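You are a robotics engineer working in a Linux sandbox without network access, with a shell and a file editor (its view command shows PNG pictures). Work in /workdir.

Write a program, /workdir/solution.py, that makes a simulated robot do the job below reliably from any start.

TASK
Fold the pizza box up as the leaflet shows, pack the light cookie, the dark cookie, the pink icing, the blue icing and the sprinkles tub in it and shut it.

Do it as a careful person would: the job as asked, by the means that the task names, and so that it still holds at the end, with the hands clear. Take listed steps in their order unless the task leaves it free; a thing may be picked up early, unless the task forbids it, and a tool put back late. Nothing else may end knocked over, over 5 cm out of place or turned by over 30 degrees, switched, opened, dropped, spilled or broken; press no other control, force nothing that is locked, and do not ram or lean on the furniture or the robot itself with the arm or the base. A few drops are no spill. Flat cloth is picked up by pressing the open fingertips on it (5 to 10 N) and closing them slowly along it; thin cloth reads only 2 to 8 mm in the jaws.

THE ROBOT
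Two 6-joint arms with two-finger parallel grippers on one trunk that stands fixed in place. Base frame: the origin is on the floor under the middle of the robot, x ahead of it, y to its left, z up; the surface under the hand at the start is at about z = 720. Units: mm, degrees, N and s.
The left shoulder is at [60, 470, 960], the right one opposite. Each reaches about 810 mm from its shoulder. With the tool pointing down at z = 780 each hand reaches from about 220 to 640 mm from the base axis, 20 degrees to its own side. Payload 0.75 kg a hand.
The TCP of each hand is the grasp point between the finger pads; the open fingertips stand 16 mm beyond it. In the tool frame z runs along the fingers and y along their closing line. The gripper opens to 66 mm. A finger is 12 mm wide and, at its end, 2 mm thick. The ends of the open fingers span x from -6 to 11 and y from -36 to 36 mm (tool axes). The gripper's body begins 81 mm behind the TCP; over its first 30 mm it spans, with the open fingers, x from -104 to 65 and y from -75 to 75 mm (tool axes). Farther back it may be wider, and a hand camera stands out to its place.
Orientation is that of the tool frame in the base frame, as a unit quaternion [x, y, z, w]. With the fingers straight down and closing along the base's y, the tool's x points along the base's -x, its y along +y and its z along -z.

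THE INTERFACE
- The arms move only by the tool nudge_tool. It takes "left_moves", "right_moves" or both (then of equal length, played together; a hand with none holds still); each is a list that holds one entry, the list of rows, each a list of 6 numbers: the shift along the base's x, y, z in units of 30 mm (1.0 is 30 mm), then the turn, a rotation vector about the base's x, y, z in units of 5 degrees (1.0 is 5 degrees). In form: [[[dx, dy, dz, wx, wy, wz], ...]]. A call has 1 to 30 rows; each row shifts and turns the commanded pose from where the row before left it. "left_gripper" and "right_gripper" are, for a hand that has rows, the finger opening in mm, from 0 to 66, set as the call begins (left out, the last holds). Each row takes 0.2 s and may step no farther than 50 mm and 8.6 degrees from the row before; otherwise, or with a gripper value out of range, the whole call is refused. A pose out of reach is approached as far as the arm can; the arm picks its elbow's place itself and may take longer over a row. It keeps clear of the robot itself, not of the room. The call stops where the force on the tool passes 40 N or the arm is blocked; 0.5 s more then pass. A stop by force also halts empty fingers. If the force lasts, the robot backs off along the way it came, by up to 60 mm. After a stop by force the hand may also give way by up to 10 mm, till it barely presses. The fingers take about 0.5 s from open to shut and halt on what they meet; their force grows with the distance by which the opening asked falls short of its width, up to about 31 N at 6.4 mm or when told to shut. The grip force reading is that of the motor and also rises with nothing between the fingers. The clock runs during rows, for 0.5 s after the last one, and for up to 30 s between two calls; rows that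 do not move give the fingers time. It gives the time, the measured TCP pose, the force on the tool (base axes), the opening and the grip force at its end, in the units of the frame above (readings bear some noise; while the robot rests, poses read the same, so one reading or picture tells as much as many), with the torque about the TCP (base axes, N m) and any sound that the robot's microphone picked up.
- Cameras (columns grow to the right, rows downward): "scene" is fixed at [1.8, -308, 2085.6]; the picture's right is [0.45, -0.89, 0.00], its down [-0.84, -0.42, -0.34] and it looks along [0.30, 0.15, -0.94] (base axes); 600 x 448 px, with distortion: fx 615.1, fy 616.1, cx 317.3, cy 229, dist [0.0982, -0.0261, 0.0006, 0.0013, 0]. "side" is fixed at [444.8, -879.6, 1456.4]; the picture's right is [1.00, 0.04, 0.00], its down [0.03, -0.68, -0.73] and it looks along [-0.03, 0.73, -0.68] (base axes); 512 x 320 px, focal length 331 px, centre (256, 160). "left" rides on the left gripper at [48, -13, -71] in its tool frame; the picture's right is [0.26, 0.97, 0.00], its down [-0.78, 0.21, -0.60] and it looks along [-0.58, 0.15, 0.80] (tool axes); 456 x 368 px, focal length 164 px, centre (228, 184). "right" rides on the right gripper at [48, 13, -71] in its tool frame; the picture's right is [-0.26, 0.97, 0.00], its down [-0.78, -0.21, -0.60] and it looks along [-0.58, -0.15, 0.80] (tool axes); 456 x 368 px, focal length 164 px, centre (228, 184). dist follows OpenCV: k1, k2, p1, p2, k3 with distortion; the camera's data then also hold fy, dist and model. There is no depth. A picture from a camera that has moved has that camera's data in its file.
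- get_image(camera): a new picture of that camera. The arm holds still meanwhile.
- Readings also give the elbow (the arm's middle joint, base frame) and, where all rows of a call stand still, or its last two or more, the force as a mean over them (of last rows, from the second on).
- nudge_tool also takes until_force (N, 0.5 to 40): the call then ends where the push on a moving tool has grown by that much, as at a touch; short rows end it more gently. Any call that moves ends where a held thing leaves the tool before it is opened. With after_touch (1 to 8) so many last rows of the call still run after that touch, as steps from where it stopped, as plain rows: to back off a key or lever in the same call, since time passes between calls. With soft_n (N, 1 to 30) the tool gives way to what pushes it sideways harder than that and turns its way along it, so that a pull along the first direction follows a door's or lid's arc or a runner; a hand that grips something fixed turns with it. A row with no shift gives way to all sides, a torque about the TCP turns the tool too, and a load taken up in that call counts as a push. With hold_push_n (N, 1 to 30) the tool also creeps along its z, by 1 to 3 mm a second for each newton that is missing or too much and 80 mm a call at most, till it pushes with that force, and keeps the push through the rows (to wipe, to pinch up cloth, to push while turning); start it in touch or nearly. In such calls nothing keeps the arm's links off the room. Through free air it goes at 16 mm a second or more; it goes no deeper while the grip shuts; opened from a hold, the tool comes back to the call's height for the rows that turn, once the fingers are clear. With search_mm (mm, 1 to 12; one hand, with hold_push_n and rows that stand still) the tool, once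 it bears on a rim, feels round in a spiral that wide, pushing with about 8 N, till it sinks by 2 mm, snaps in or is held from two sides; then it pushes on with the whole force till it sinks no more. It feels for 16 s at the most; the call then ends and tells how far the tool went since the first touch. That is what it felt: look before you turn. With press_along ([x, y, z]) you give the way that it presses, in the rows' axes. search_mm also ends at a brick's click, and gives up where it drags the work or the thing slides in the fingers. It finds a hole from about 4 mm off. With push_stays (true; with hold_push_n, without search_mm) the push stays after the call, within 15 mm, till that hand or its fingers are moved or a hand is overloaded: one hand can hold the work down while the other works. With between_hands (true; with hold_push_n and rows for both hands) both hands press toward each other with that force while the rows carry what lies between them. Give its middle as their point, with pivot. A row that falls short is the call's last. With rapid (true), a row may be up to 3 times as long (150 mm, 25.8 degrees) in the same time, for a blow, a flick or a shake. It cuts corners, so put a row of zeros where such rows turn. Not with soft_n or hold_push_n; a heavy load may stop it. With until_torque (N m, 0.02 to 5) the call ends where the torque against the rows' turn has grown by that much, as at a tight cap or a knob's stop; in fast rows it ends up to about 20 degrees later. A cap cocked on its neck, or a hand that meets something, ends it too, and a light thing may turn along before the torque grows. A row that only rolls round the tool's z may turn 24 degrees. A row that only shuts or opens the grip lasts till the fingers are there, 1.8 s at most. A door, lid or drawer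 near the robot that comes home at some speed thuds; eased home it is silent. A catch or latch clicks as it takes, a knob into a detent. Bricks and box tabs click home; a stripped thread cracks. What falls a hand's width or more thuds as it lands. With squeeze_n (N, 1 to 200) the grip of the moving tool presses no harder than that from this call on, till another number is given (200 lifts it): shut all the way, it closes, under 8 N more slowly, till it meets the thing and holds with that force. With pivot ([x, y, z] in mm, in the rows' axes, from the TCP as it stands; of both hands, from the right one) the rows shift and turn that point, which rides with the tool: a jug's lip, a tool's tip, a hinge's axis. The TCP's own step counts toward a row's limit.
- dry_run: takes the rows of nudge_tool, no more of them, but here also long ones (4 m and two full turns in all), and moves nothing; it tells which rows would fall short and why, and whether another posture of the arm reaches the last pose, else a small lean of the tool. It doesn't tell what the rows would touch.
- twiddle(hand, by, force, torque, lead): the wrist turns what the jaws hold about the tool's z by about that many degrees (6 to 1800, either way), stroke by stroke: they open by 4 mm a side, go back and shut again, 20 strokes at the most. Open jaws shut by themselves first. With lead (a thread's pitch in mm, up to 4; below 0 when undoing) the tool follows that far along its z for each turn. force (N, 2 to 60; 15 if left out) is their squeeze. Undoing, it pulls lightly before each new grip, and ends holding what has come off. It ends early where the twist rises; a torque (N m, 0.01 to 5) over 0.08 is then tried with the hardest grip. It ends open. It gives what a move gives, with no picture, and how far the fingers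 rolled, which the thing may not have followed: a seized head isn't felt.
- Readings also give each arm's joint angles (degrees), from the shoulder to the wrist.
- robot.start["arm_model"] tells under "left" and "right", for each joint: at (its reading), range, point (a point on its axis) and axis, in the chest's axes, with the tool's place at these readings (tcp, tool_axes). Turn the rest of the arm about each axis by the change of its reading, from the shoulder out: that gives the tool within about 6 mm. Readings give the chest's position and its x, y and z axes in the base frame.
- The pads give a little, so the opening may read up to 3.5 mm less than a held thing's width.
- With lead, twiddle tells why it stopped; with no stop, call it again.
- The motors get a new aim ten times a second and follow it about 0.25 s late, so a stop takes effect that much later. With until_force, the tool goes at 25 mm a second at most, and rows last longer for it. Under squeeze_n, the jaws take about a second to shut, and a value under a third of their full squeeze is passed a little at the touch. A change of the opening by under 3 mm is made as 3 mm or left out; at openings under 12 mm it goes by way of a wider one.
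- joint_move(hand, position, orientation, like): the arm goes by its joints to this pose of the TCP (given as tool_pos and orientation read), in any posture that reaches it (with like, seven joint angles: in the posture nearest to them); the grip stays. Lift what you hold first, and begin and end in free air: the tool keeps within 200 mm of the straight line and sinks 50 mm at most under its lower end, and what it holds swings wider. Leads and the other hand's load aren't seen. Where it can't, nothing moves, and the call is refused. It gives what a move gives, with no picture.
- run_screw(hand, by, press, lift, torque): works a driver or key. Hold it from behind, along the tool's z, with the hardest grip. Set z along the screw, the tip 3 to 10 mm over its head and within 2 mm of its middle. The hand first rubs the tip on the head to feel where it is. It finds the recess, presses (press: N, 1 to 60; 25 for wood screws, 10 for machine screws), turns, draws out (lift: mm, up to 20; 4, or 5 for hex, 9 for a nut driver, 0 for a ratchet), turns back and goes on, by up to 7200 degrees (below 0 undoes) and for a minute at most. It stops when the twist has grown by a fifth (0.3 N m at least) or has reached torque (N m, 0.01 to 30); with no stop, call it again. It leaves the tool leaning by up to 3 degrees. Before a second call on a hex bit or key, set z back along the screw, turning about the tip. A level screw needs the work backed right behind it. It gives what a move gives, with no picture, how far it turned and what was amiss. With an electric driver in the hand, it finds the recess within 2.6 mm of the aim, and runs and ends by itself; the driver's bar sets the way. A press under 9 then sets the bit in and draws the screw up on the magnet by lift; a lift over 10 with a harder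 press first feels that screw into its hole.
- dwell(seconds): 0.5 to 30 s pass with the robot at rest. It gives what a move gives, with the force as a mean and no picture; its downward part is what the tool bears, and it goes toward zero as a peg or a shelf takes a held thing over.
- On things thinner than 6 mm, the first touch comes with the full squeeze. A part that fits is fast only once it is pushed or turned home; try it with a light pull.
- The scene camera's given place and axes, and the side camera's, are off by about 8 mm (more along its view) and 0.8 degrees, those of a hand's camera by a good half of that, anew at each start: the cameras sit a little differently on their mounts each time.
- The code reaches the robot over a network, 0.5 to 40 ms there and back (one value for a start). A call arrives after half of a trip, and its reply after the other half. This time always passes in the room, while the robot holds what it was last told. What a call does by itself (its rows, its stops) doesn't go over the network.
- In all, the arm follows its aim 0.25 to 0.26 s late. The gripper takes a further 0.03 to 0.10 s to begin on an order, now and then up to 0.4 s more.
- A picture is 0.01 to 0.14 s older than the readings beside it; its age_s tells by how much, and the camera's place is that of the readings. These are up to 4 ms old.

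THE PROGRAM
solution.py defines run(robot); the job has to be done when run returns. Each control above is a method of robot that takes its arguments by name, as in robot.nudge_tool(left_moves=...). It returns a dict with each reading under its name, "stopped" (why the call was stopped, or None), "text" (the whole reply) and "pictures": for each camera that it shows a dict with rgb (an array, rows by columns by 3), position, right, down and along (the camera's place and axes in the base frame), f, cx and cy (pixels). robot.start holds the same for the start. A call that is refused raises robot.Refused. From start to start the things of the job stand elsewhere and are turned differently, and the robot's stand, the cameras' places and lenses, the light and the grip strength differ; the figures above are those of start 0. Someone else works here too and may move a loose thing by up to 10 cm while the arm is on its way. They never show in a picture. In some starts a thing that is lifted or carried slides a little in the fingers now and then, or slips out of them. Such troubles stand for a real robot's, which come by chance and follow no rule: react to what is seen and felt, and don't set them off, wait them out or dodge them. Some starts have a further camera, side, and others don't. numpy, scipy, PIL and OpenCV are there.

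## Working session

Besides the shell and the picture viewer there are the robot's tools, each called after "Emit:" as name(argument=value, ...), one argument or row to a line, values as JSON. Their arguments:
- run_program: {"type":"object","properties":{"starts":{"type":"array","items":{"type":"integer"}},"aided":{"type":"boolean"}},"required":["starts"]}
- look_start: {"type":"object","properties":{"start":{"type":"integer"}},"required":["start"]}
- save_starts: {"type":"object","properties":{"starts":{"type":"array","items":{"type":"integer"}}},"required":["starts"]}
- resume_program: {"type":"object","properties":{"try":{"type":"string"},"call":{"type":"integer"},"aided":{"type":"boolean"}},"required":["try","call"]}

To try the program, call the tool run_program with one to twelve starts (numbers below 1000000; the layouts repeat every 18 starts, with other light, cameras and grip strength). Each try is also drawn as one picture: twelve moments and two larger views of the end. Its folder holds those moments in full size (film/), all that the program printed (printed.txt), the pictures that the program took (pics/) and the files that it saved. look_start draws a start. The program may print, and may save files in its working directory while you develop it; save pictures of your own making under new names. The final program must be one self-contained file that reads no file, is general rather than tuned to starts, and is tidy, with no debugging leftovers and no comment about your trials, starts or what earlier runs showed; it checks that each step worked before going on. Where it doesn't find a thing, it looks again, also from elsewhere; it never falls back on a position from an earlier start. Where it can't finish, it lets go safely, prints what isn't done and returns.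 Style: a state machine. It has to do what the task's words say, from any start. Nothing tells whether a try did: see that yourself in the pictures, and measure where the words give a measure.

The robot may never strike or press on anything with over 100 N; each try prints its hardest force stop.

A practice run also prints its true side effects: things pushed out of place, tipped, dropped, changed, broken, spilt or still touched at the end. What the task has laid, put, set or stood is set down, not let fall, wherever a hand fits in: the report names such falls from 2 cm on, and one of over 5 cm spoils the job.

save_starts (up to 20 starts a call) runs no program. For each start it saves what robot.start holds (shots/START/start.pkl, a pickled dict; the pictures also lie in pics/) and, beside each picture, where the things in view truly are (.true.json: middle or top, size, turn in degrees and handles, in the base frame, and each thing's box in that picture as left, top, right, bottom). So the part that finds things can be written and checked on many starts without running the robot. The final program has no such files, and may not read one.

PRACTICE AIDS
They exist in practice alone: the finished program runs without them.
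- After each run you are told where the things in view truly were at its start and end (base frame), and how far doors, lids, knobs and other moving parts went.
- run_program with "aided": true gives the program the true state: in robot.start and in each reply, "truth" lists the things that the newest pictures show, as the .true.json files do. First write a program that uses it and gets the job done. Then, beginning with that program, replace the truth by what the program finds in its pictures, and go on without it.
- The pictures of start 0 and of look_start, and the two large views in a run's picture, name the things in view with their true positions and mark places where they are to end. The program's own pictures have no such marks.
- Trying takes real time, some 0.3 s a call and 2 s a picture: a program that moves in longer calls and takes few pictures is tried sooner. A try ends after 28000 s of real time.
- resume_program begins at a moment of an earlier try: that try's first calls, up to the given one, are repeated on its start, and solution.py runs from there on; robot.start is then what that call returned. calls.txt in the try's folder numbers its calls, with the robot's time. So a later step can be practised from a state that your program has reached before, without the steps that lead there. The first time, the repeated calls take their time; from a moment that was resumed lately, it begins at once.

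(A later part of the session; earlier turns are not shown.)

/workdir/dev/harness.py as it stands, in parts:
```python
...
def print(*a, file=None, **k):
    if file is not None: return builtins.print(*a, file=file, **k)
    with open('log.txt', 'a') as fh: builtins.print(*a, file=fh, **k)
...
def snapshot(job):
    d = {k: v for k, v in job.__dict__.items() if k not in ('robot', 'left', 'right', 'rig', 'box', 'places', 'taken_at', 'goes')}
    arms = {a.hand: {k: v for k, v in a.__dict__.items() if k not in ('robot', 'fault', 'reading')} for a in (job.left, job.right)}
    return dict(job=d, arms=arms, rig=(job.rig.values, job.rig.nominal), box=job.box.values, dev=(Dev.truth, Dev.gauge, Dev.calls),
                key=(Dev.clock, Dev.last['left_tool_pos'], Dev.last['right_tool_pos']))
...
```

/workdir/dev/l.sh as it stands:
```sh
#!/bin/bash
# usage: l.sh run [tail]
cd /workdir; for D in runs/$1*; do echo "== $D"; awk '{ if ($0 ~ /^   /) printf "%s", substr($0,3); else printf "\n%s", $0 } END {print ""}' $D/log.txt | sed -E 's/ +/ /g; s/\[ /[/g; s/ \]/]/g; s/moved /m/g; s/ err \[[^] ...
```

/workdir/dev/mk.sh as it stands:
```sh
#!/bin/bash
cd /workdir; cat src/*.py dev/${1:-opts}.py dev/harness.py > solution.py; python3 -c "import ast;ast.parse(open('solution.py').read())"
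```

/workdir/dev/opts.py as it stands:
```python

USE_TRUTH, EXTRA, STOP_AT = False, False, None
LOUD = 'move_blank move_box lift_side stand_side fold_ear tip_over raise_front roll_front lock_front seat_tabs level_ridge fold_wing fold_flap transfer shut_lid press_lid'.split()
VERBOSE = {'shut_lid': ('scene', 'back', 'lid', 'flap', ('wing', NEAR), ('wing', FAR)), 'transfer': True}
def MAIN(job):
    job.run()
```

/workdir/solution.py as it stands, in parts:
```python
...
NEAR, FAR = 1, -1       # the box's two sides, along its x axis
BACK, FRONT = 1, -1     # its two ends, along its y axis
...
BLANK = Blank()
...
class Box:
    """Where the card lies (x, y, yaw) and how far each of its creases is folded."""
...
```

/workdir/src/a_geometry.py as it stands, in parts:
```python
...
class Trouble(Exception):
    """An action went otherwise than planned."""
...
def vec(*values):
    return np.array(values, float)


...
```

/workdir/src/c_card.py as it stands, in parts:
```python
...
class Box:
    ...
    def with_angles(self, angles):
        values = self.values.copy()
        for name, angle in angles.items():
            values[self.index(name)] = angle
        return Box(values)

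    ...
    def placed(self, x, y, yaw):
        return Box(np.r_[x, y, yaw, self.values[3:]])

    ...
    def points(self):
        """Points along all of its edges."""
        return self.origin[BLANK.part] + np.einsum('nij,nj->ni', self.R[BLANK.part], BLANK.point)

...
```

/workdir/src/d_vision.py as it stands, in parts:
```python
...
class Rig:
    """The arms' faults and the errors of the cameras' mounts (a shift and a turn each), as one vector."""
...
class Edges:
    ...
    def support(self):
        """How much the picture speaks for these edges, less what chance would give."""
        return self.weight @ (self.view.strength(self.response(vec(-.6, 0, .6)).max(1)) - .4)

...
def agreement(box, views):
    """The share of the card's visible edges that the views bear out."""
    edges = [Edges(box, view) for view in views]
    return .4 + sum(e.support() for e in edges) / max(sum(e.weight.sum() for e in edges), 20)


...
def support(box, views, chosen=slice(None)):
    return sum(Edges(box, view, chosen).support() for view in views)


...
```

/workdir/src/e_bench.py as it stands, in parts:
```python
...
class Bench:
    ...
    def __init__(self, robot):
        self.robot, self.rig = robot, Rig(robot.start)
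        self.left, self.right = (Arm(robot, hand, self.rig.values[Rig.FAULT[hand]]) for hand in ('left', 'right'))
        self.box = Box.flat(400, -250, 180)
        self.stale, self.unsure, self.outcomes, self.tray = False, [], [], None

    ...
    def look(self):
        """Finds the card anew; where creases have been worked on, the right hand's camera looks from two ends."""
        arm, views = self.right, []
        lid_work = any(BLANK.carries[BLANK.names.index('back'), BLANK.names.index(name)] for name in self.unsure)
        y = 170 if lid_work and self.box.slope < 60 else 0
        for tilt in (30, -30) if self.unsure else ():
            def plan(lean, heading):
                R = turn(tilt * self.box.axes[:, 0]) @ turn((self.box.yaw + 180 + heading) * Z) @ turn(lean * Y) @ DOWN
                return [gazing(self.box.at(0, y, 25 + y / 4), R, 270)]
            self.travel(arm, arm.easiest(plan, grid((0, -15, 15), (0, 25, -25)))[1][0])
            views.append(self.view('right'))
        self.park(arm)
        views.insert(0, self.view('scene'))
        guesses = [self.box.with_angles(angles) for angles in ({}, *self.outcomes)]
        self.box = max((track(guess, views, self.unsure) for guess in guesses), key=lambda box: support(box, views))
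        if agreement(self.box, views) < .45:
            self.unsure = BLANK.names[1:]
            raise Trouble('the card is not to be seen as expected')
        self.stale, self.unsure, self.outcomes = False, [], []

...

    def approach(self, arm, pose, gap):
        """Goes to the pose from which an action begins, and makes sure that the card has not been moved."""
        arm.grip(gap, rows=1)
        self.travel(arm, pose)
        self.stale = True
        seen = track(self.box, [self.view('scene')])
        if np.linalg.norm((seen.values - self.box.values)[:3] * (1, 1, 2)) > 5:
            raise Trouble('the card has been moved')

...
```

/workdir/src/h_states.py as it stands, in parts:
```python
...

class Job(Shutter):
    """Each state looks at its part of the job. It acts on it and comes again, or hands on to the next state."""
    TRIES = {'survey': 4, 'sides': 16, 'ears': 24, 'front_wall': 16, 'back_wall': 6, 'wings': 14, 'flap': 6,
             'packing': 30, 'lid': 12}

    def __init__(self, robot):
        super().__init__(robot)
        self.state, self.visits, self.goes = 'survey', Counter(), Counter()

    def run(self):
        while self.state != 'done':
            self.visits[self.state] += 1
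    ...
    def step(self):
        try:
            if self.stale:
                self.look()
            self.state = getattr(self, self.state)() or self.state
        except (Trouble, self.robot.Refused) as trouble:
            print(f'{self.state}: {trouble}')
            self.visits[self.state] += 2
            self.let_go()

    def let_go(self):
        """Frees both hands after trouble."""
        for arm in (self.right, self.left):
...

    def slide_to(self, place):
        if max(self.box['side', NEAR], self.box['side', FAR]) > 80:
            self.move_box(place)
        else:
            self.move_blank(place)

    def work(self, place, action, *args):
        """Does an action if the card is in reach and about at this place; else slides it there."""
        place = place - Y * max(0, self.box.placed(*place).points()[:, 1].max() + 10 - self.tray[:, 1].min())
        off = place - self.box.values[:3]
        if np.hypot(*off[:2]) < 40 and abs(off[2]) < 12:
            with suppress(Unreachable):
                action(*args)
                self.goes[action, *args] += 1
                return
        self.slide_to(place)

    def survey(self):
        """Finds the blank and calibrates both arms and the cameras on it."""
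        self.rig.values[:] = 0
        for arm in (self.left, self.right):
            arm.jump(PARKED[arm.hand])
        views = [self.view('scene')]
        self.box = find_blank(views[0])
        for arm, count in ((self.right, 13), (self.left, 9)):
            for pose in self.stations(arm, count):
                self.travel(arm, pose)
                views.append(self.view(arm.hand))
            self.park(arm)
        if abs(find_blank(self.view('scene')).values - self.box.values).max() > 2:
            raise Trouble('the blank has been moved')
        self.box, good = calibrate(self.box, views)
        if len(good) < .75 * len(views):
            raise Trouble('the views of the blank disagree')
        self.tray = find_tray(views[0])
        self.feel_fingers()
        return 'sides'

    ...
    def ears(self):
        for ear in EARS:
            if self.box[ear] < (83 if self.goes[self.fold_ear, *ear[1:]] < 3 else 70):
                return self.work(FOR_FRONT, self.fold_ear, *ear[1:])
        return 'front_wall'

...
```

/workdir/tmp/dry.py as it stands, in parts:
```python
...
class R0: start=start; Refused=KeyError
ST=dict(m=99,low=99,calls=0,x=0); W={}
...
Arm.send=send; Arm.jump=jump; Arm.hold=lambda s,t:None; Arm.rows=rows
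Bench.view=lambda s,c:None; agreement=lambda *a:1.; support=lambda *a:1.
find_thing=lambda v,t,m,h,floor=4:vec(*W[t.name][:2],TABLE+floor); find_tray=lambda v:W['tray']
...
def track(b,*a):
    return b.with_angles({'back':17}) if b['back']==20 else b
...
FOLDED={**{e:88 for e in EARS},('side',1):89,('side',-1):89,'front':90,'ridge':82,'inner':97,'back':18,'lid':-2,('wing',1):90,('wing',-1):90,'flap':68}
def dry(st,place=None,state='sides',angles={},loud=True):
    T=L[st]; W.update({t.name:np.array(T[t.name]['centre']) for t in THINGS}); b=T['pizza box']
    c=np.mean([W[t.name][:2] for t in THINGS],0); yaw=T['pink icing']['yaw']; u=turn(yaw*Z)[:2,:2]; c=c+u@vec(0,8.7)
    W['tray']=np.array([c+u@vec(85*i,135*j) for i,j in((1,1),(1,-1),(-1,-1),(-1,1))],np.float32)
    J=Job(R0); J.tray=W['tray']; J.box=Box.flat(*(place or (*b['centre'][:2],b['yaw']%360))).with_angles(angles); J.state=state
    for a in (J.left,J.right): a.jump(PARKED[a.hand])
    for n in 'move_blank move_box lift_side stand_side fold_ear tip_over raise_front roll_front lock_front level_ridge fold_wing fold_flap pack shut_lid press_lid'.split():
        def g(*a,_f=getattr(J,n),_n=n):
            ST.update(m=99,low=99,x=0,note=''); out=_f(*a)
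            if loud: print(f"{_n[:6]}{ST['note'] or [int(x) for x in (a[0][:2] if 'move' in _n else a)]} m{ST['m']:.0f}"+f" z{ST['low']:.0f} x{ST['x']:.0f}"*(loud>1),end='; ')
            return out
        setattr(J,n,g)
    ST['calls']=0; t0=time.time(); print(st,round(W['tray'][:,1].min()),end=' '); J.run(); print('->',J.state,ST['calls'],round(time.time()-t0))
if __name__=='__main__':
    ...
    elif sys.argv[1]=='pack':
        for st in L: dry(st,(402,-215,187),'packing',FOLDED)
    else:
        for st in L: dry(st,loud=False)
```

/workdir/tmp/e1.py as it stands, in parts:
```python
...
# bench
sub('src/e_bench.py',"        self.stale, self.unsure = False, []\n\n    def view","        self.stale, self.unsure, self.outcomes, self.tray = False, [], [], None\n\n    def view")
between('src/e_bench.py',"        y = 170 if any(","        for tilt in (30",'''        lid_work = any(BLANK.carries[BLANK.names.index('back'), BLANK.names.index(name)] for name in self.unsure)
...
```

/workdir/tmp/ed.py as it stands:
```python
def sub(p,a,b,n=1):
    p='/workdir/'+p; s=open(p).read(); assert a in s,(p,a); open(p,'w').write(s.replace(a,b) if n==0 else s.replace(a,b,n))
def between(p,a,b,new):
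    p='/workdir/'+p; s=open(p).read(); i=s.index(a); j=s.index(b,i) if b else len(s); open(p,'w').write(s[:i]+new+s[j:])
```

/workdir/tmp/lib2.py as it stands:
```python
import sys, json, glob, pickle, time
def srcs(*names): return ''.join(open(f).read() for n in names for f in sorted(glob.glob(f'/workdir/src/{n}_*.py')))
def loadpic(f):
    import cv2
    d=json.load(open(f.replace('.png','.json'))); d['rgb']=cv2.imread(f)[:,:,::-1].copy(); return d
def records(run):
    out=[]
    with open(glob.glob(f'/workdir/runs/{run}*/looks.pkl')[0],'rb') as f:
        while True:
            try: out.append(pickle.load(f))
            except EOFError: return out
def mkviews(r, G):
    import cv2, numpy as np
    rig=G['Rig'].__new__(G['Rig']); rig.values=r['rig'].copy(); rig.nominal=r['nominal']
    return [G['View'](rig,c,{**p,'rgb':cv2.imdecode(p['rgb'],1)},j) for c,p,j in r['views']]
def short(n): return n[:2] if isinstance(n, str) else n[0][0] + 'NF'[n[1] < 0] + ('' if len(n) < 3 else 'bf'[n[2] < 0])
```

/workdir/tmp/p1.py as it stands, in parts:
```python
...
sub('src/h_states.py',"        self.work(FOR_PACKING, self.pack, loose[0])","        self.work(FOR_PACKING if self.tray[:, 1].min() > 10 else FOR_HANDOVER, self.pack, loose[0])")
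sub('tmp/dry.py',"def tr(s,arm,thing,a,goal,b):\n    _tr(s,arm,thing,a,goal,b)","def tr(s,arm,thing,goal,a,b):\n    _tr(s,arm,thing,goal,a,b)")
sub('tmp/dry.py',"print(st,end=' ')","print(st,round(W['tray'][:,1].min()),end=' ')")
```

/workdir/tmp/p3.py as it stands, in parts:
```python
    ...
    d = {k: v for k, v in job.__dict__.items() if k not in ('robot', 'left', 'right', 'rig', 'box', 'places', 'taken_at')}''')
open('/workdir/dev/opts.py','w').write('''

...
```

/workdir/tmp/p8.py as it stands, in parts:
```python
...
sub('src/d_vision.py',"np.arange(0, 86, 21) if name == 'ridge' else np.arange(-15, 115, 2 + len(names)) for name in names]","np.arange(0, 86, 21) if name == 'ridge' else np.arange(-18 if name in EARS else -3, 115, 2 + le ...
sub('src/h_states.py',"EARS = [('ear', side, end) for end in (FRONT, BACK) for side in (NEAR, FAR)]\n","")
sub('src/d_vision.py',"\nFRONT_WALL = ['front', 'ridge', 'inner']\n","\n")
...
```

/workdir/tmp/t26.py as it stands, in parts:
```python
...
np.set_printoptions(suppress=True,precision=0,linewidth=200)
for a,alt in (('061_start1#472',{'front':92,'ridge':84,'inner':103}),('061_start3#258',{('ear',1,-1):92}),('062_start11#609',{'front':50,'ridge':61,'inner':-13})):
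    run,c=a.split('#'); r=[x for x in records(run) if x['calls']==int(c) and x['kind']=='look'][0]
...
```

```bash
cd /workdir/tmp; python3 - <<'E'
from ed import *
sub('src/h_states.py',"self.goes[self.fold_ear, *ear[1:]]","self.goes[(self.fold_ear, *ear[1:])]")
sub('src/h_states.py',"self.goes[action, *args]","self.goes[(action, *args)]")
sub('tmp/dry.py',"def dry(st,place=None,state='sides',angles={},loud=True):","def dry(st,place=None,state='sides',angles={},loud=True,fault=0):")
sub('tmp/dry.py',"J=Job(R0); J.tray","J=Job(R0); J.rig.values[:24]=fault; J.tray")
sub('tmp/dry.py',"    else:\n        for st in L","""    elif sys.argv[1]=='mc':
        rng=np.random.default_rng(int(sys.argv[2]))
        for st in list(L)*2: dry(st,loud=False,fault=rng.normal(size=24)*Rig.DOUBT[:24]*.9)
    else:
        for st in L""")
sub('tmp/dry.py',"ST.update(m=99,low=99,x=0,note=''); out=_f(*a)","ST.update(m=99,low=99,x=0,note='')\n            try: out=_f(*a)\n            except Trouble as e: ST.setdefault('bad',Counter())[_n,type(e).__name__[0],str(a[0])[:16] if a else '']+=1; raise")
sub('tmp/dry.py',"print('->',J.state,ST['calls'],round(time.time()-t0))","print('->',J.state,ST['calls'],dict(ST.pop('bad',{})))")
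from lib2 import *
import numpy as np
np.set_printoptions(suppress=True,precision=1,linewidth=200)
for run in ('061_start1','061_start8','062_start3','062_start6','062_start11','062_start13'):
    r=records(run)[0]['rig']; print(run,r[:9],r[12:21])
E
(python3 dry.py mc 1 | uniq | grep -v "done.*{}" | cut -c1-200 | head -40) 
```

```text
061_start1 [-0.7 -0.3 -0.1  2.5 -0.7  2.1 -1.7  1.   2.4] [-1.4  0.3  0.1  4.3  0.7  1.8  2.8 -1.2  0.9]
061_start8 [ 0.7 -0.5  0.2 -0.9  1.1  1.1 -0.3  3.7 -0.3] [-0.7 -0.1  0.3  3.5 -0.9  1.1 -0.2 -0.1  0.8]
062_start3 [ 1.  -0.9  0.  -3.1  0.4 -1.5 -2.3  6.1 -2.3] [-1.7  0.4  0.1  5.4  0.5  3.1 -1.4 -4.3  1.6]
062_start6 [-1.  -0.7 -0.   3.  -0.9 -0.1 -2.2  0.6  0.6] [-0.3  0.1 -0.6  0.7  0.2  0.4 -0.1 -0.5  1.5]
062_start11 [-0.1 -0.3 -0.   1.   1.9  0.3  0.3 -0.5 -1.5] [ 0.8  0.7 -0.  -2.4  1.4 -5.3  0.7  1.1 -0.2]
062_start13 [ 1.9 -0.3  0.1 -4.3  0.5 -2.2 -2.8  3.5 -1. ] [-0.7 -0.1 -0.6  2.4 -0.   1.1 -2.6 -2.6 -1.6]
1 82 -> done 451 {('fold_flap', 'U', ''): 1}
15 -106 -> done 428 {('stand_side', 'U', '1'): 1}
3 8 -> done 493 {('fold_flap', 'U', ''): 1}
7 -30 -> done 465 {('fold_flap', 'U', ''): 1}
8 71 -> done 451 {('fold_flap', 'U', ''): 1}
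9 20 -> done 478 {('fold_flap', 'U', ''): 1}
10 49 Not done: wings, flap, packing, lid
-> wings 359 {('fold_wing', 'U', '-1'): 13}
15 -106 -> done 436 {('stand_side', 'U', '1'): 1, ('fold_flap', 'U', ''): 1}
```

```bash
cd /workdir/tmp; cat > p9.py <<'E'
from ed import *
sub('src/e_bench.py',"self.stale, self.unsure, self.outcomes, self.tray = False, [], [], None","self.stale, self.unsure, self.outcomes, self.troubles, self.tray = False, [], [{}], 0, None")
sub('src/e_bench.py',"for tilt in (30, -30) if self.unsure else ():","for tilt in ((30, -30), (15, -38), (38, -15))[self.troubles % 3] if self.unsure else ():")
between('src/e_bench.py',"        guesses = [self.box.with_angles","    def approach(",'''        guesses = np.unique([self.box.with_angles(angles).values for angles in [{}] + self.outcomes * bool(self.unsure)], axis=0)
        box = max((track(Box(guess), views, self.unsure) for guess in guesses), key=lambda box: support(box, views))
        if agreement(box, views) < .5:
            self.unsure = BLANK.names[1:]
            raise Trouble('the card is not to be seen as expected')
        self.box, self.stale, self.unsure = box, False, []

    def expect(self, *outcomes):
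        """Notes how an action on some creases should leave them, and how else it may turn out."""
        self.box, self.outcomes = self.box.with_angles(outcomes[0]), list(outcomes)
        self.doubt()

    def doubt(self):
        """Has the next look go into the creases that were last worked on."""
        self.unsure = [name for name in BLANK.names if name in self.outcomes[0] or name in self.unsure]
        self.stale = True

''')
sub('src/h_states.py',"            self.visits[self.state] += 2\n","            self.visits[self.state] += 2\n            self.troubles += 1\n            if self.state != 'survey':\n                self.doubt()\n")
between('src/h_states.py',"    def slide_to(self","    def survey(",'''    def clear_of_tray(self, place):
        return place - Y * max(0, self.box.placed(*place).points()[:, 1].max() + 10 - self.tray[:, 1].min())

    def work(self, place, action, *args):
        """Does an action if the card is in reach and about at this place; else slides it there, or a little aside."""
        task, off = (action, *args), self.clear_of_tray(place) - self.box.values[:3]
        if np.hypot(*off[:2]) < 40 and abs(off[2]) < 12:
            try:
                action(*args)
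                self.goes[task] += 1
                return
            except Unreachable:
                place = place + ASIDE[self.misses[task] % len(ASIDE)]
                self.misses[task] += 1
        walled = max(self.box['side', NEAR], self.box['side', FAR]) > 80
        (self.move_box if walled else self.move_blank)(self.clear_of_tray(place))

''')
sub('src/h_states.py',"self.state, self.visits, self.goes = 'survey', Counter(), Counter()","self.state, self.visits, self.goes, self.misses = 'survey', Counter(), Counter(), Counter()")
sub('src/h_states.py',"\n\n\nclass Job","\nASIDE = vec((0, 0, 0), (15, -15, 6), (-15, -15, -6), (-15, 15, 6), (15, 15, -6))\n\n\nclass Job")
sub('dev/harness.py',"'taken_at', 'goes')}","'taken_at', 'goes', 'misses')}")
open('/workdir/dev/opts.py','w').write('''

USE_TRUTH, EXTRA, STOP_AT = False, False, None
LOUD = 'move_blank move_box lift_side stand_side fold_ear tip_over raise_front roll_front lock_front seat_tabs level_ridge fold_wing fold_flap transfer shut_lid press_lid'.split()
VERBOSE = {'shut_lid': ('scene', 'back', 'lid', 'flap', ('wing', NEAR), ('wing', FAR)), 'transfer': True,
           'stand_side': ('', ('side', NEAR), ('side', FAR), ('ear', NEAR, FRONT), ('ear', FAR, FRONT)),
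           'lock_front': ('', 'front', 'ridge', 'inner', ('ear', NEAR, FRONT), ('ear', FAR, FRONT), ('side', NEAR), ('side', FAR))}
def MAIN(job):
    job.run()
''')
open('/workdir/dev/l.sh','w').write('''#!/bin/bash
# usage: l.sh run [tail]; V=1 keeps the per-call lines
cd /workdir; for D in runs/$1*; do echo "== $D"; ( [ -n "$V" ] && cat $D/log.txt || grep -vE '^[0-9]+s#[0-9]+ [lr] \\[' $D/log.txt ) | awk '{ if ($0 ~ /^   /) printf "%s", substr($0,3); else printf "\\n%s", $0 } END {print ""}' | sed -E 's/ +/ /g; s/\\[ /[/g; s/ \\]/]/g; s/moved /m/g; s/ err \\[[^]]*\\]//g; s/^[0-9]+s//; s/\\.[0-9]{5,}//; s/\\. / /g; s/\\.\\]/]/g; s/ \\(right hand\\): the held thing left.*is now the/ slip/' | cut -c1-190 | uniq | tail -n ${2:-100}; done
''')
E
python3 p9.py; python3 dry.py mc 1 | uniq | grep -v "done.*{}" | cut -c1-200 | head; cd ..; dev/mk.sh
```

```text
0 70 Not done: front_wall, back_wall, wings, flap, packing, lid
-> front_wall 500 {}
1 82 Not done: front_wall, back_wall, wings, flap, packing, lid
-> front_wall 500 {}
2 -35 Not done: front_wall, back_wall, wings, flap, packing, lid
-> front_wall 500 {}
3 8 Not done: front_wall, back_wall, wings, flap, packing, lid
-> front_wall 500 {}
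4 1 Not done: front_wall, back_wall, wings, flap, packing, lid
-> front_wall 500 {}
```

```bash
cd /workdir/tmp; python3 - <<'E'
from ed import *
sub('tmp/dry.py',"support=lambda *a:1.","support=lambda b,v:-abs(b.values-W['job'].box.values).sum()")
sub('tmp/dry.py',"J=Job(R0); J.rig","J=W['job']=Job(R0); J.rig")
E
python3 dry.py mc 1 | uniq | grep -v "done.*{}" | cut -c1-200 | head
```

```text
1 82 -> done 451 {('fold_flap', 'U', ''): 1}
15 -106 -> done 428 {('stand_side', 'U', '1'): 1}
3 8 -> done 493 {('fold_flap', 'U', ''): 1}
7 -30 -> done 465 {('fold_flap', 'U', ''): 1}
8 71 -> done 451 {('fold_flap', 'U', ''): 1}
9 20 -> done 478 {('fold_flap', 'U', ''): 1}
10 49 -> done 467 {('fold_wing', 'U', '-1'): 3}
15 -106 -> done 436 {('stand_side', 'U', '1'): 1, ('fold_flap', 'U', ''): 1}
```

Emit:
run_program(
  starts=[13,11,6,3],
  aided=true,
)

```text
start 13: the program ran to its end; ended at 461 s after 335 calls; force stops 0; side effects: none; picture: runs/063_start13/film.png
truly, at the start (base frame, mm): pizza box middle [358.0, -161.0, 721.0], turned -180.0 degrees; light cookie middle [331.0, 256.0, 732.0], turned -92.0 degrees; pizza box inside top [358.0, -163.0, 723.0], turned -180.0 degrees; dark cookie middle [341.0, 179.0, 732.0], turned -72.0 degrees; pink icing middle [418.0, 253.0, 735.0], turned -92.0 degrees; blue icing middle [426.0, 176.0, 735.0], turned -92.0 degrees; sprinkles tub middle [500.0, 212.0, 735.0], turned -92.0 degrees; pizza box right front ear middle [242.0, -39.0, 721.0], turned to -0.0 degrees (shut 90.0, open 0.0); pizza box front wall middle [358.0, -40.0, 721.0], turned to -0.0 degrees (shut 90.0, open 0.0); pizza box wall top middle [358.0, -13.0, 721.0], turned to -0.0 degrees (shut 90.0, open 0.0); pizza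 box inner wall middle [358.0, 14.0, 721.0], turned to 0.0 degrees (shut 90.0, open 0.0); pizza box right side middle [243.0, -162.0, 721.0], turned to 0.0 degrees (shut 90.0, open 0.0); teal party tray middle [412.0, 215.0, 725.0], turned -92.0 degrees; pizza box left front ear middle [473.0, -38.0, 721.0], turned to -0.0 degrees (shut 90.0, open 0.0); pizza box left side middle [474.0, -161.0, 721.0], turned to 0.0 degrees (shut 90.0, open 0.0); pizza box right back ear middle [243.0, -282.0, 721.0], turned to 0.0 degrees (shut 90.0, open 0.0)
truly, at the end (base frame, mm): pizza box middle [431.0, -338.0, 722.0], turned 173.0 degrees; light cookie middle [331.0, 256.0, 732.0], turned -92.0 degrees; pizza box inside top [431.0, -339.0, 723.0], turned 173.0 degrees; dark cookie middle [341.0, 179.0, 732.0], turned -72.0 degrees; pink icing middle [418.0, 253.0, 735.0], turned -92.0 degrees; blue icing middle [426.0, 176.0, 735.0], turned -92.0 degrees; sprinkles tub middle [500.0, 212.0, 735.0], turned -92.0 degrees; pizza box lid flap middle [391.0, -683.0, 722.0], turned to 0.2 degrees (shut 90.0, open 0.0); pizza box lid middle [404.0, -572.0, 721.0], turned to 0.0 degrees (shut 90.0, open 0.0); pizza box left lid wing middle [509.0, -588.0, 722.0], turned to 0.5 degrees (shut 90.0, open 0.0); pizza box right lid wing middle [299.0, -564.0, 722.0], turned to 0.1 degrees (shut 90.0, open 0.0); teal party tray middle [412.0, 215.0, 725.0], turned -92.0 degrees; pizza box back wall middle [417.0, -458.0, 722.0], turned to -0.0 degrees (shut 90.0, open 0.0); pizza box right back ear middle [319.0, -445.0, 745.0], turned to -9.4 degrees (shut 90.0, open 0.0); pizza box left back ear middle [528.0, -470.0, 735.0], turned to 0.3 degrees (shut 90.0, open 0.0); pizza box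 right side middle [337.0, -327.0, 745.0], turned to 82.8 degrees (shut 90.0, open 0.0)
truly, parts that move: pizza box right front ear turns from 90 (shut) to 0 (open) degrees: -0 at the start, -22.9 to 0.2 on the way, -9.3 at the end; pizza box front wall turns from 90 (shut) to 0 (open) degrees: -0 at the start, -2.1 to 3.1 on the way, 0 at the end; pizza box wall top turns from 90 (shut) to 0 (open) degrees: -0 at the start, -0 to 2.4 on the way, 0.9 at the end; pizza box inner wall turns from 90 (shut) to 0 (open) degrees: 0 at the start, 0 to 1.8 on the way, 0.9 at the end; pizza box right side turns from 90 (shut) to 0 (open) degrees: 0 at the start, 0 to 144.3 on the way, 82.8 at the end; pizza box left front ear turns from 90 (shut) to 0 (open) degrees: -0 at the start, -9.1 to 7.5 on the way, 0.4 at the end; pizza box left side turns from 90 (shut) to 0 (open) degrees: 0 at the start, 0 to 75.1 on the way, 34.5 at the end; pizza box right back ear turns from 90 (shut) to 0 (open) degrees: 0 at the start, -22.9 to 0 on the way, -9.4 at the end

start 11: the program ran to its end; ended at 1354 s after 1208 calls; force stops 0; side effects: none; picture: runs/063_start11/film.png
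truly, at the start (base frame, mm): pizza box middle [306.0, -295.0, 721.0], turned 175.0 degrees; light cookie middle [283.0, 93.0, 732.0], turned -90.0 degrees; pizza box inside top [306.0, -297.0, 723.0], turned 175.0 degrees; dark cookie middle [295.0, 17.0, 732.0], turned -70.0 degrees; pink icing middle [370.0, 93.0, 735.0], turned -90.0 degrees; blue icing middle [380.0, 17.0, 735.0], turned -90.0 degrees; sprinkles tub middle [453.0, 55.0, 735.0], turned -90.0 degrees; teal party tray middle [365.0, 55.0, 725.0], turned -90.0 degrees; pizza box left side middle [422.0, -306.0, 721.0], turned to 0.0 degrees (shut 90.0, open 0.0); pizza box left back ear middle [411.0, -425.0, 721.0], turned to 0.0 degrees (shut 90.0, open 0.0); pizza box back wall middle [296.0, -416.0, 721.0], turned to -0.0 degrees (shut 90.0, open 0.0); pizza box left front ear middle [432.0, -184.0, 721.0], turned to -0.0 degrees (shut 90.0, open 0.0); pizza box inner wall middle [322.0, -121.0, 721.0], turned to 0.0 degrees (shut 90.0, open 0.0); pizza box front wall middle [317.0, -175.0, 721.0], turned to -0.0 degrees (shut 90.0, open 0.0); pizza box wall top middle [320.0, -148.0, 721.0], turned to -0.0 degrees (shut 90.0, open 0.0); pizza box right side middle [191.0, -285.0, 721.0], turned to 0.0 degrees (shut 90.0, open 0.0)
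truly, at the end (base frame, mm): pizza box middle [422.0, -424.0, 722.0], turned -173.0 degrees; light cookie middle [283.0, 93.0, 732.0], turned -90.0 degrees; pizza box inside top [422.0, -426.0, 723.0], turned -173.0 degrees; dark cookie middle [295.0, 17.0, 732.0], turned -70.0 degrees; pink icing middle [370.0, 93.0, 735.0], turned -90.0 degrees; blue icing middle [380.0, 17.0, 735.0], turned -90.0 degrees; sprinkles tub middle [453.0, 55.0, 735.0], turned -90.0 degrees; pizza box lid middle [452.0, -658.0, 721.0], turned to 0.0 degrees (shut 90.0, open 0.0); pizza box right lid wing middle [348.0, -675.0, 722.0], turned to 0.4 degrees (shut 90.0, open 0.0); pizza box lid flap middle [466.0, -768.0, 722.0], turned to 0.1 degrees (shut 90.0, open 0.0); pizza box right back ear middle [365.0, -526.0, 750.0], turned to 88.5 degrees (shut 90.0, open 0.0); pizza box back wall middle [437.0, -544.0, 722.0], turned to -0.0 degrees (shut 90.0, open 0.0); pizza box left lid wing middle [557.0, -648.0, 722.0], turned to 0.3 degrees (shut 90.0, open 0.0); pizza box left back ear middle [499.0, -509.0, 747.0], turned to 88.4 degrees (shut 90.0, open 0.0); pizza box right side middle [327.0, -436.0, 745.0], turned to 80.2 degrees (shut 90.0, open 0.0); pizza box left side middle [514.0, -412.0, 746.0], turned to 87.1 degrees (shut 90.0, open 0.0)
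truly, parts that move: pizza box left side turns from 90 (shut) to 0 (open) degrees: 0 at the start, 0 to 146.4 on the way, 87.1 at the end; pizza box left back ear turns from 90 (shut) to 0 (open) degrees: 0 at the start, -24.4 to 151.1 on the way, 88.4 at the end; pizza box back wall turns from 90 (shut) to 0 (open) degrees: -0 at the start, -2.1 to 0.6 on the way, -0 at the end; pizza box left front ear turns from 90 (shut) to 0 (open) degrees: -0 at the start, -24 to 150.7 on the way, 88.5 at the end; pizza box inner wall turns from 90 (shut) to 0 (open) degrees: 0 at the start, -0.1 to 125.3 on the way, 72.1 at the end; pizza box front wall turns from 90 (shut) to 0 (open) degrees: -0 at the start, -2.2 to 90.8 on the way, 43.6 at the end; pizza box wall top turns from 90 (shut) to 0 (open) degrees: -0 at the start, -0 to 98.5 on the way, 36.2 at the end; pizza box right side turns from 90 (shut) to 0 (open) degrees: 0 at the start, 0 to 138.8 on the way, 80.2 at the end

start 6: the program ran to its end; ended at 1162 s after 784 calls; force stops 0; side effects: none; picture: runs/063_start6/film.png
truly, at the start (base frame, mm): pizza box middle [516.0, -304.0, 721.0], turned -171.0 degrees; light cookie middle [567.0, 25.0, 732.0], turned 100.0 degrees; pizza box inside top [516.0, -305.0, 723.0], turned -171.0 degrees; dark cookie middle [543.0, 98.0, 732.0], turned 120.0 degrees; pink icing middle [481.0, 11.0, 735.0], turned 100.0 degrees; blue icing middle [459.0, 84.0, 735.0], turned 100.0 degrees; sprinkles tub middle [393.0, 35.0, 735.0], turned 100.0 degrees; pizza box right front ear middle [382.0, -202.0, 721.0], turned to -0.0 degrees (shut 90.0, open 0.0); pizza box right side middle [402.0, -323.0, 721.0], turned to 0.0 degrees (shut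 90.0, open 0.0); pizza box front wall middle [496.0, -184.0, 721.0], turned to -0.0 degrees (shut 90.0, open 0.0); pizza box wall top middle [491.0, -157.0, 721.0], turned to -0.0 degrees (shut 90.0, open 0.0); pizza box inner wall middle [487.0, -131.0, 721.0], turned to 0.0 degrees (shut 90.0, open 0.0); pizza box right back ear middle [422.0, -441.0, 721.0], turned to 0.0 degrees (shut 90.0, open 0.0); lighting board middle [585.0, 565.0, 767.0], turned -180.0 degrees; pizza box left front ear middle [610.0, -164.0, 721.0], turned to -0.0 degrees (shut 90.0, open 0.0); pizza box back wall middle [536.0, -423.0, 721.0], turned to -0.0 degrees (shut 90.0, open 0.0)
truly, at the end (base frame, mm): pizza box middle [353.0, -172.0, 721.0], turned 172.0 degrees; light cookie middle [567.0, 25.0, 732.0], turned 100.0 degrees; pizza box inside top [353.0, -174.0, 723.0], turned 172.0 degrees; dark cookie middle [543.0, 98.0, 732.0], turned 120.0 degrees; pink icing middle [481.0, 11.0, 735.0], turned 100.0 degrees; blue icing middle [459.0, 84.0, 735.0], turned 100.0 degrees; sprinkles tub middle [393.0, 35.0, 735.0], turned 100.0 degrees; pizza box lid flap middle [308.0, -510.0, 779.0], turned to -8.5 degrees (shut 90.0, open 0.0); pizza box left lid wing middle [409.0, -413.0, 775.0], turned to 89.5 degrees (shut 90.0, open 0.0); pizza box lid middle [322.0, -402.0, 756.0], turned to -2.3 degrees (shut 90.0, open 0.0); lighting board middle [585.0, 565.0, 767.0], turned -180.0 degrees; pizza box right lid wing middle [217.0, -392.0, 757.0], turned to 0.1 degrees (shut 90.0, open 0.0); teal party tray middle [480.0, 49.0, 725.0], turned 100.0 degrees; pizza box inner wall middle [372.0, -30.0, 781.0], turned to 14.4 degrees (shut 90.0, open 0.0); pizza box wall top middle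 [371.0, -38.0, 755.0], turned to 18.5 degrees (shut 90.0, open 0.0)
truly, parts that move: pizza box right front ear turns from 90 (shut) to 0 (open) degrees: -0 at the start, -15.4 to 152.4 on the way, 83.1 at the end; pizza box right side turns from 90 (shut) to 0 (open) degrees: 0 at the start, 0 to 143.2 on the way, 85.5 at the end; pizza box front wall turns from 90 (shut) to 0 (open) degrees: -0 at the start, -3 to 94.5 on the way, 40.1 at the end; pizza box wall top turns from 90 (shut) to 0 (open) degrees: -0 at the start, -0 to 98.3 on the way, 18.5 at the end; pizza box inner wall turns from 90 (shut) to 0 (open) degrees: 0 at the start, 0 to 40 on the way, 14.4 at the end; pizza box right back ear turns from 90 (shut) to 0 (open) degrees: 0 at the start, -15.8 to 151.1 on the way, 89.2 at the end; pizza box left front ear turns from 90 (shut) to 0 (open) degrees: -0 at the start, -22.9 to 149.8 on the way, 88.3 at the end; pizza box back wall turns from 90 (shut) to 0 (open) degrees: -0 at the start, -2.4 to 48.8 on the way, 15.8 at the end

start 3: the program ran to its end; ended at 1094 s after 761 calls; force stops 0; side effects: none; picture: runs/063_start3/film.png
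truly, at the start (base frame, mm): pizza box middle [413.0, -246.0, 721.0], turned 165.0 degrees; light cookie middle [524.0, 62.0, 732.0], turned 82.0 degrees; pizza box inside top [413.0, -248.0, 723.0], turned 165.0 degrees; dark cookie middle [523.0, 139.0, 732.0], turned 102.0 degrees; pink icing middle [438.0, 74.0, 735.0], turned 82.0 degrees; blue icing middle [439.0, 151.0, 735.0], turned 82.0 degrees; sprinkles tub middle [361.0, 123.0, 735.0], turned 82.0 degrees; pizza box left side middle [525.0, -275.0, 721.0], turned to 0.0 degrees (shut 90.0, open 0.0); pizza box back wall middle [382.0, -363.0, 721.0], turned to -0.0 degrees (shut 90.0, open 0.0); pizza box left back ear middle [494.0, -392.0, 721.0], turned to 0.0 degrees (shut 90.0, open 0.0); pizza box front wall middle [444.0, -129.0, 721.0], turned to -0.0 degrees (shut 90.0, open 0.0); pizza box left front ear middle [556.0, -157.0, 721.0], turned to -0.0 degrees (shut 90.0, open 0.0); pizza box right side middle [301.0, -217.0, 721.0], turned to 0.0 degrees (shut 90.0, open 0.0); pizza box wall top middle [451.0, -103.0, 721.0], turned to -0.0 degrees (shut 90.0, open 0.0); teal party tray middle [448.0, 111.0, 725.0], turned 82.0 degrees; pizza box right back ear middle [271.0, -333.0, 721.0], turned to 0.0 degrees (shut 90.0, open 0.0)
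truly, at the end (base frame, mm): pizza box middle [388.0, -200.0, 721.0], turned 165.0 degrees; light cookie middle [524.0, 62.0, 732.0], turned 82.0 degrees; pizza box inside top [388.0, -202.0, 723.0], turned 165.0 degrees; dark cookie middle [523.0, 139.0, 732.0], turned 102.0 degrees; pink icing middle [438.0, 74.0, 735.0], turned 82.0 degrees; blue icing middle [439.0, 151.0, 735.0], turned 82.0 degrees; sprinkles tub middle [361.0, 123.0, 735.0], turned 82.0 degrees; pizza box lid flap middle [300.0, -531.0, 764.0], turned to -13.1 degrees (shut 90.0, open 0.0); pizza box left lid wing middle [414.0, -448.0, 767.0], turned to 84.1 degrees (shut 90.0, open 0.0); pizza box lid middle [328.0, -426.0, 748.0], turned to -2.7 degrees (shut 90.0, open 0.0); teal party tray middle [448.0, 111.0, 725.0], turned 82.0 degrees; lighting board middle [535.0, 615.0, 767.0], turned -180.0 degrees; pizza box right lid wing middle [225.0, -401.0, 749.0], turned to 0.3 degrees (shut 90.0, open 0.0); pizza box left back ear middle [427.0, -307.0, 746.0], turned to 89.4 degrees (shut 90.0, open 0.0); pizza box back wall middle [357.0, -316.0, 727.0], turned to 12.9 degrees (shut 90.0, open 0.0)
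truly, parts that move: pizza box left side turns from 90 (shut) to 0 (open) degrees: 0 at the start, 0 to 143 on the way, 89.3 at the end; pizza box back wall turns from 90 (shut) to 0 (open) degrees: -0 at the start, -1.1 to 48.8 on the way, 12.9 at the end; pizza box left back ear turns from 90 (shut) to 0 (open) degrees: 0 at the start, -14.9 to 152.2 on the way, 89.4 at the end; pizza box front wall turns from 90 (shut) to 0 (open) degrees: -0 at the start, -1.5 to 90.7 on the way, 89.4 at the end; pizza box left front ear turns from 90 (shut) to 0 (open) degrees: -0 at the start, -14.6 to 150.5 on the way, 89.6 at the end; pizza box right side turns from 90 (shut) to 0 (open) degrees: 0 at the start, 0 to 145.7 on the way, 89.6 at the end; pizza box wall top turns from 90 (shut) to 0 (open) degrees: -0 at the start, -0 to 97.9 on the way, 90.5 at the end; pizza box right back ear turns from 90 (shut) to 0 (open) degrees: 0 at the start, -22.9 to 150.2 on the way, 88.6 at the end
```

```bash
cd /workdir; dev/l.sh 063_start13 | cut -c1-130| tail -14;  dev/l.sh 063_start3 | cut -c1-150
```

```text
sides: the fingers missed the ear m[3 2 -1]
#129 lift_side 1 m[-22 -7 -7] sN=74(-0) eNf=-0(-1)
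#161 stand_side 1
#161 move_blank [405 -325 162] m[-6 9 0]
#171 stand_side 1 m[3 1 0] sN=83(-0) eNf=-4(+1) eNb=-4(+1)
#208 stand_side 1 m[3 0 0] sN=82(-0) eNf=-5(+2) eNb=-5(+1)
#245 lift_side -1
#263 STOP 4 slip
sides: the right hand has lost its hold m[22 -22 11] sF=34(-1) eFf=1(-0)
#274 stand_side 1 m[2 1 0] sN=83(-0) eNf=-9(+1) eNb=-9(+1)
#311 lift_side -1
sides: the fingers missed the ear
Not done: sides, ears, front_wall, back_wall, wings, flap, packing, lid
#335 end sides cpu 28
== runs/063_start3

#81 survey [410.4 -245.1 165.4] [-3 0.9 0.1] longer 2.2 m[4 2 0]
#83 move_blank [405 -325 162] m[4 29 1]
#93 lift_side 1 m[0 2 0] sN=47(+0) eNf=-0(-1)
#128 stand_side 1 m[3 0 0] sN=82(+1) eNf=-5(+2) eNb=-5(+2)
#163 stand_side 1 m[1 0 0] sN=84(-5) eNf=-8(+11) eNb=-9(+7)
#200 stand_side 1 m[1 2 0] sN=84(+1) eNf=-9(+0) eNb=-10(+1)
#237 lift_side -1 m[-1 -1 -2] sF=46(-1) eFf=1(-0)
#271 stand_side -1 m[-4 -1 0] sF=81(-1) eFf=-1(+0) eFb=-1(-0)
#306 stand_side -1 m[-3 -2 0] sF=82(-1) eFf=-1(+0) eFb=-1(-0)
#341 stand_side -1 m[-3 -2 1] sF=82(-1) eFf=-1(+0) eFb=-1(-1)
#376 move_box [412 -385 187] m[1 3 0]
#386 fold_ear 1 -1 m[-6 -8 -5] sN=87(+1) eNf=86(-0)
#410 fold_ear -1 -1 m[5 -3 2] sF=86(-0) eFf=89(-0) wF=0(+4)
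#434 fold_ear 1 1 m[-8 4 2] sN=87(+1) eNb=89(+1) wF=0(+4)
#458 fold_ear -1 1 m[3 4 -1] sF=86(-0) eFb=90(+2) wF=0(+5)
#482 tip_over -1 m[0 2 0] fr=26(+1) wF=0(+5)
#501 raise_front m[-3 -1 0] fr=50(+3) wF=0(+5)
#520 roll_front m[2 -8 0] fr=52(+2) ri=57(-2) in=18(+2) wF=0(+5)
#547 lock_front
#565 STOP 1 slip
#583 heard: click, click m[-1 -2 0] fr=90(+2) ri=80(-1) in=99(+6) eNf=90(-1) eFf=90(+11) wF=0(+5)
#595 level_ridge m[-4 -3 0] in=99(+6) eFf=90(+11) wF=0(+5)
#603 tip_over 1 m[3 -2 -2] in=99(+6) ba=18(-1) eFf=90(+11) wF=0(+5)
#622 move_box [365 -222 167] m[1 0 0] in=99(+6) eFf=90(+11) wF=0(+5)
#632 fold_wing -1 m[11 6 -3] ri=85(-8) in=94(+10) ba=17(-1) li=-2(-2) fl=-13(+11) eFf=90(+11) wF=90(-7)
#659 fold_wing -1
wings: the fingers missed the card m[-22 19 7] ri=86(-9) in=94(+10) ba=17(+0) li=-2(-0) fl=-13(+11) eFf=90(+11) wF=89(-4)
#684 fold_wing -1
wings: the fingers missed the card m[3 59 0] ri=91(-14) in=94(+10) ba=12(+2) li=-3(-2) fl=-13(+11) eFf=90(+11) wF=89(-4)
#709 move_box [365 -222 167] m[1 2 0] ri=91(-14) in=89(+15) fl=-13(+11) eFf=90(+11)
#719 fold_wing -1
wings: the fingers missed the card m[8 7 -2] ri=91(-14) in=89(+14) ba=13(-0) li=-3(-2) fl=-13(+11) eFf=90(+11) wF=86(-7)
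#744 fold_wing -1
wings: the fingers missed the card
Not done: wings, flap, packing, lid
#761 end wings cpu 87
```

```bash
cd /workdir; dev/l.sh 063_start11 | cut -c1-130 | head -44;  dev/l.sh 063_start6 | cut -c1-130 | head -40
```

```text
== runs/063_start11

#81 survey [304.7 -297.3 175] [-1.7 -1.9 0.2] longer -0.6 m[1 0 0]
#83 move_blank [405 -325 162] m[-11 5 1]
#93 lift_side 1 m[-14 -1 -5] sN=44(-3) eNf=-1(+0)
#138 stand_side 1 m[7 -1 1] sN=75(-2) eNf=-1(+1) eNb=-1(-1)
#173 stand_side 1 m[5 -1 1] sN=77(-2) eNf=-1(-1) eNb=-1(-0)
#210 stand_side 1 m[6 -1 0] sN=77(-1) eNf=-1(-0) eNb=-1(-0)
#247 lift_side -1 m[4 -2 0] sF=54(-0) eFf=1(-1)
#280 stand_side -1 m[7 2 0] sF=87(-1) eFf=-10(+1) eFb=-10(+2)
#315 move_box [412 -385 187] m[3 -1 -1]
#325 fold_ear 1 -1 m[-22 -23 -14] sN=80(-1) eNf=79(+1)
#349 move_box [412 -385 187] m[2 0 0]
#359 fold_ear 1 -1 m[-6 -6 -3] sN=80(-0) eNf=91(-95)
#380 fold_ear 1 -1
ears: the fingers missed the card m[1 0 0] sN=80(-0) eNf=91(-94)
#396 fold_ear 1 -1
ears: the fingers missed the card m[1 0 0] sN=80(+0) eNf=91(-1) wF=0(+4)
#412 fold_ear -1 -1 m[3 -3 2] sF=87(-1) eFf=90(+1) wF=0(+5)
#436 fold_ear 1 1 m[-4 1 1] sN=80(-1) eNb=90(+2) wF=0(+5)
#460 fold_ear -1 1 m[6 4 -2] sF=87(-1) eFb=90(+14) wF=0(+5)
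#484 tip_over -1 m[0 -1 0] fr=25(+2) eFb=90(+14) wF=0(+5)
#503 raise_front m[-1 -1 0] fr=50(+3) eFb=89(+15) wF=0(+5)
#522 roll_front m[4 -8 -1] fr=52(+4) ri=57(-58) in=19(+59) eFb=89(+15) wF=0(+5)
#549 lock_front m[4 0 1] fr=53(-2) ri=43(+17) in=70(-17) eNf=86(+7) eFf=88(+2) eFb=89(+15) wF=0(+5)
#629 lock_front m[3 -23 0] fr=52(-2) ri=36(+18) in=72(-18) eNf=91(+4) eFf=89(+2) eFb=89(+15) wF=0(+5)
#697 lock_front m[4 -48 1] fr=41(-1) ri=36(+17) in=72(-17) eNf=78(+3) eFf=89(-0) eFb=89(+15) wF=0(+5)
#765 move_box [412 -385 187] m[3 -2 0] ri=36(+17) in=72(-17) eFb=89(+15) wF=0(+5)
#775 lock_front m[4 -24 1] fr=52(-2) ri=36(+20) in=72(-20) eNf=91(+4) eFf=89(+2) eFb=89(+15) wF=0(+5)
#843 lock_front m[3 -17 0] fr=52(-2) ri=36(+17) in=72(-17) eNf=91(+4) eFf=89(+3) eFb=89(+15) wF=0(+5)
#911 lock_front m[5 -21 1] fr=52(-0) ri=36(+6) in=72(-7) eNf=91(+3) eFf=89(+2) eFb=89(+15) wF=0(+6)
#979 move_box [412 -385 187] m[5 -2 0] ri=36(+6) in=72(-7) eFb=89(+15) wF=0(+6)
#989 lock_front m[8 -50 1] fr=41(-1) ri=36(+18) in=72(-18) eNf=78(+7) eFf=89(+0) eFb=88(+16) wF=0(+6)
#1057 move_box [412 -385 187] m[3 -1 0] ri=36(+18) in=72(-18) eNf=78(+7) eFb=88(+16) wF=0(+6)
#1067 lock_front m[7 -49 0] fr=41(-2) ri=36(+19) in=72(-18) eNf=79(+3) eFf=89(+0) eFb=88(+16) wF=0(+6)
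#1135 move_box [412 -385 187] m[3 -3 0] ri=36(+19) in=72(-18) eFb=88(+16) wF=0(+6)
#1145 lock_front
Not done: front_wall, back_wall, wings, flap, packing, lid
#1208 end front_wall cpu 172
== runs/063_start6

#81 survey [516.8 -304 189.4] [1 -0.2 -0.1] longer -1.5 m[2 0 0]
#83 move_blank [405 -325 162] m[28 0 3]
#93 lift_side 1 m[0 8 0] sN=46(-3) eNf=-1(+1)
#132 stand_side 1
sides: the fingers missed the card m[16 -6 -2] sN=46(-2) eNf=-1(-0) eNb=0(+0)
#159 move_blank [405 -325 162] m[20 -5 -4]
#169 stand_side 1 m[3 -1 0] sN=82(+0) eNf=-1(+1) eNb=-1(+1)
#204 stand_side 1 m[0 -3 0] sN=83(+1) eNf=-2(-1) eNb=-3(+1)
#241 lift_side -1 m[-2 -5 -1] sF=47(-1) eFf=1(-2)
#276 stand_side -1 m[4 1 -1] sF=86(-1) eFf=-9(+2) eFb=-9(+0)
#311 move_box [412 -385 187] m[1 2 -1]
#321 fold_ear 1 -1 m[-2 -1 0] sN=85(+1) eNf=91(-0)
#345 fold_ear -1 -1 m[5 -6 3] sF=87(-1) eFf=89(+4)
#369 fold_ear 1 1 m[-7 2 2] sN=86(+1) eNb=90(-0) eFf=89(+4)
#393 fold_ear -1 1 m[7 11 -6] sF=87(-1) eFf=89(+5) eFb=88(-1)
#417 tip_over -1 m[-2 -1 0] fr=26(+1) eFf=88(+5)
#436 raise_front m[-2 -2 0] fr=50(+2)
#455 roll_front m[6 -10 -1] fr=52(+40) ri=57(+32) in=19(+81)
#481 seat_tabs m[10 -15 0] fr=53(+41) ri=24(+59) in=15(+87) sN=82(+4)
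#509 seat_tabs m[-3 3 1] fr=41(+57) ri=24(+59) in=15(+88) sN=82(+4)
#535 seat_tabs m[-2 0 0] fr=41(+56) ri=24(+62) in=15(+84) sN=82(+4)
#561 seat_tabs m[-2 -1 0] fr=40(+56) ri=24(+62) in=15(+84)
#587 seat_tabs m[-1 -1 0] fr=40(+56) ri=24(+62) in=15(+83)
#613 seat_tabs m[-2 -2 0] fr=40(+56) ri=24(+62) in=15(+83)
#639 seat_tabs m[-1 -1 0] fr=40(+56) ri=24(+61) in=15(+85)
#665 level_ridge m[-1 -1 0] fr=40(+56) ri=24(+61) in=15(+85)
#673 tip_over 1 m[1 0 -1] fr=40(+56) ri=24(+61) in=15(+85) ba=18(+0)
#692 move_box [365 -222 167] m[0 0 0] fr=42(+54) ri=24(+61) in=15(+85)
#702 fold_wing -1 m[14 12 -3] fr=30(+66) ri=23(+62) in=15(+86) ba=16(-0) li=-2(-1) fl=-8(+7) wF=90(-6)
#729 fold_wing -1
wings: the fingers missed the card m[7 8 -1] fr=31(+65) ri=20(+65) in=15(+86) ba=16(+2) li=-2(-3) fl=-8(+6) sN=69(+14) eNf=80(+8) 
#754 fold_wing -1
wings: the card has been mm[-32 29 10] fr=31(+65) ri=18(+67) in=14(+88) ba=16(+2) li=-2(-3) fl=-8(+5) eNf=79(+9) wF=90(-6)
#776 move_box [365 -222 167]
wings: the right hand finds no way to reach the work m[0 0 0] fr=31(+64) ri=18(+67) in=14(+88) ba=16(+1) li=-2(-2) fl=-8(+5) eNf=7
#784 move_box [365 -222 167]
wings: the right hand finds no way to reach the work
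Not done: wings, flap, packing, lid
```

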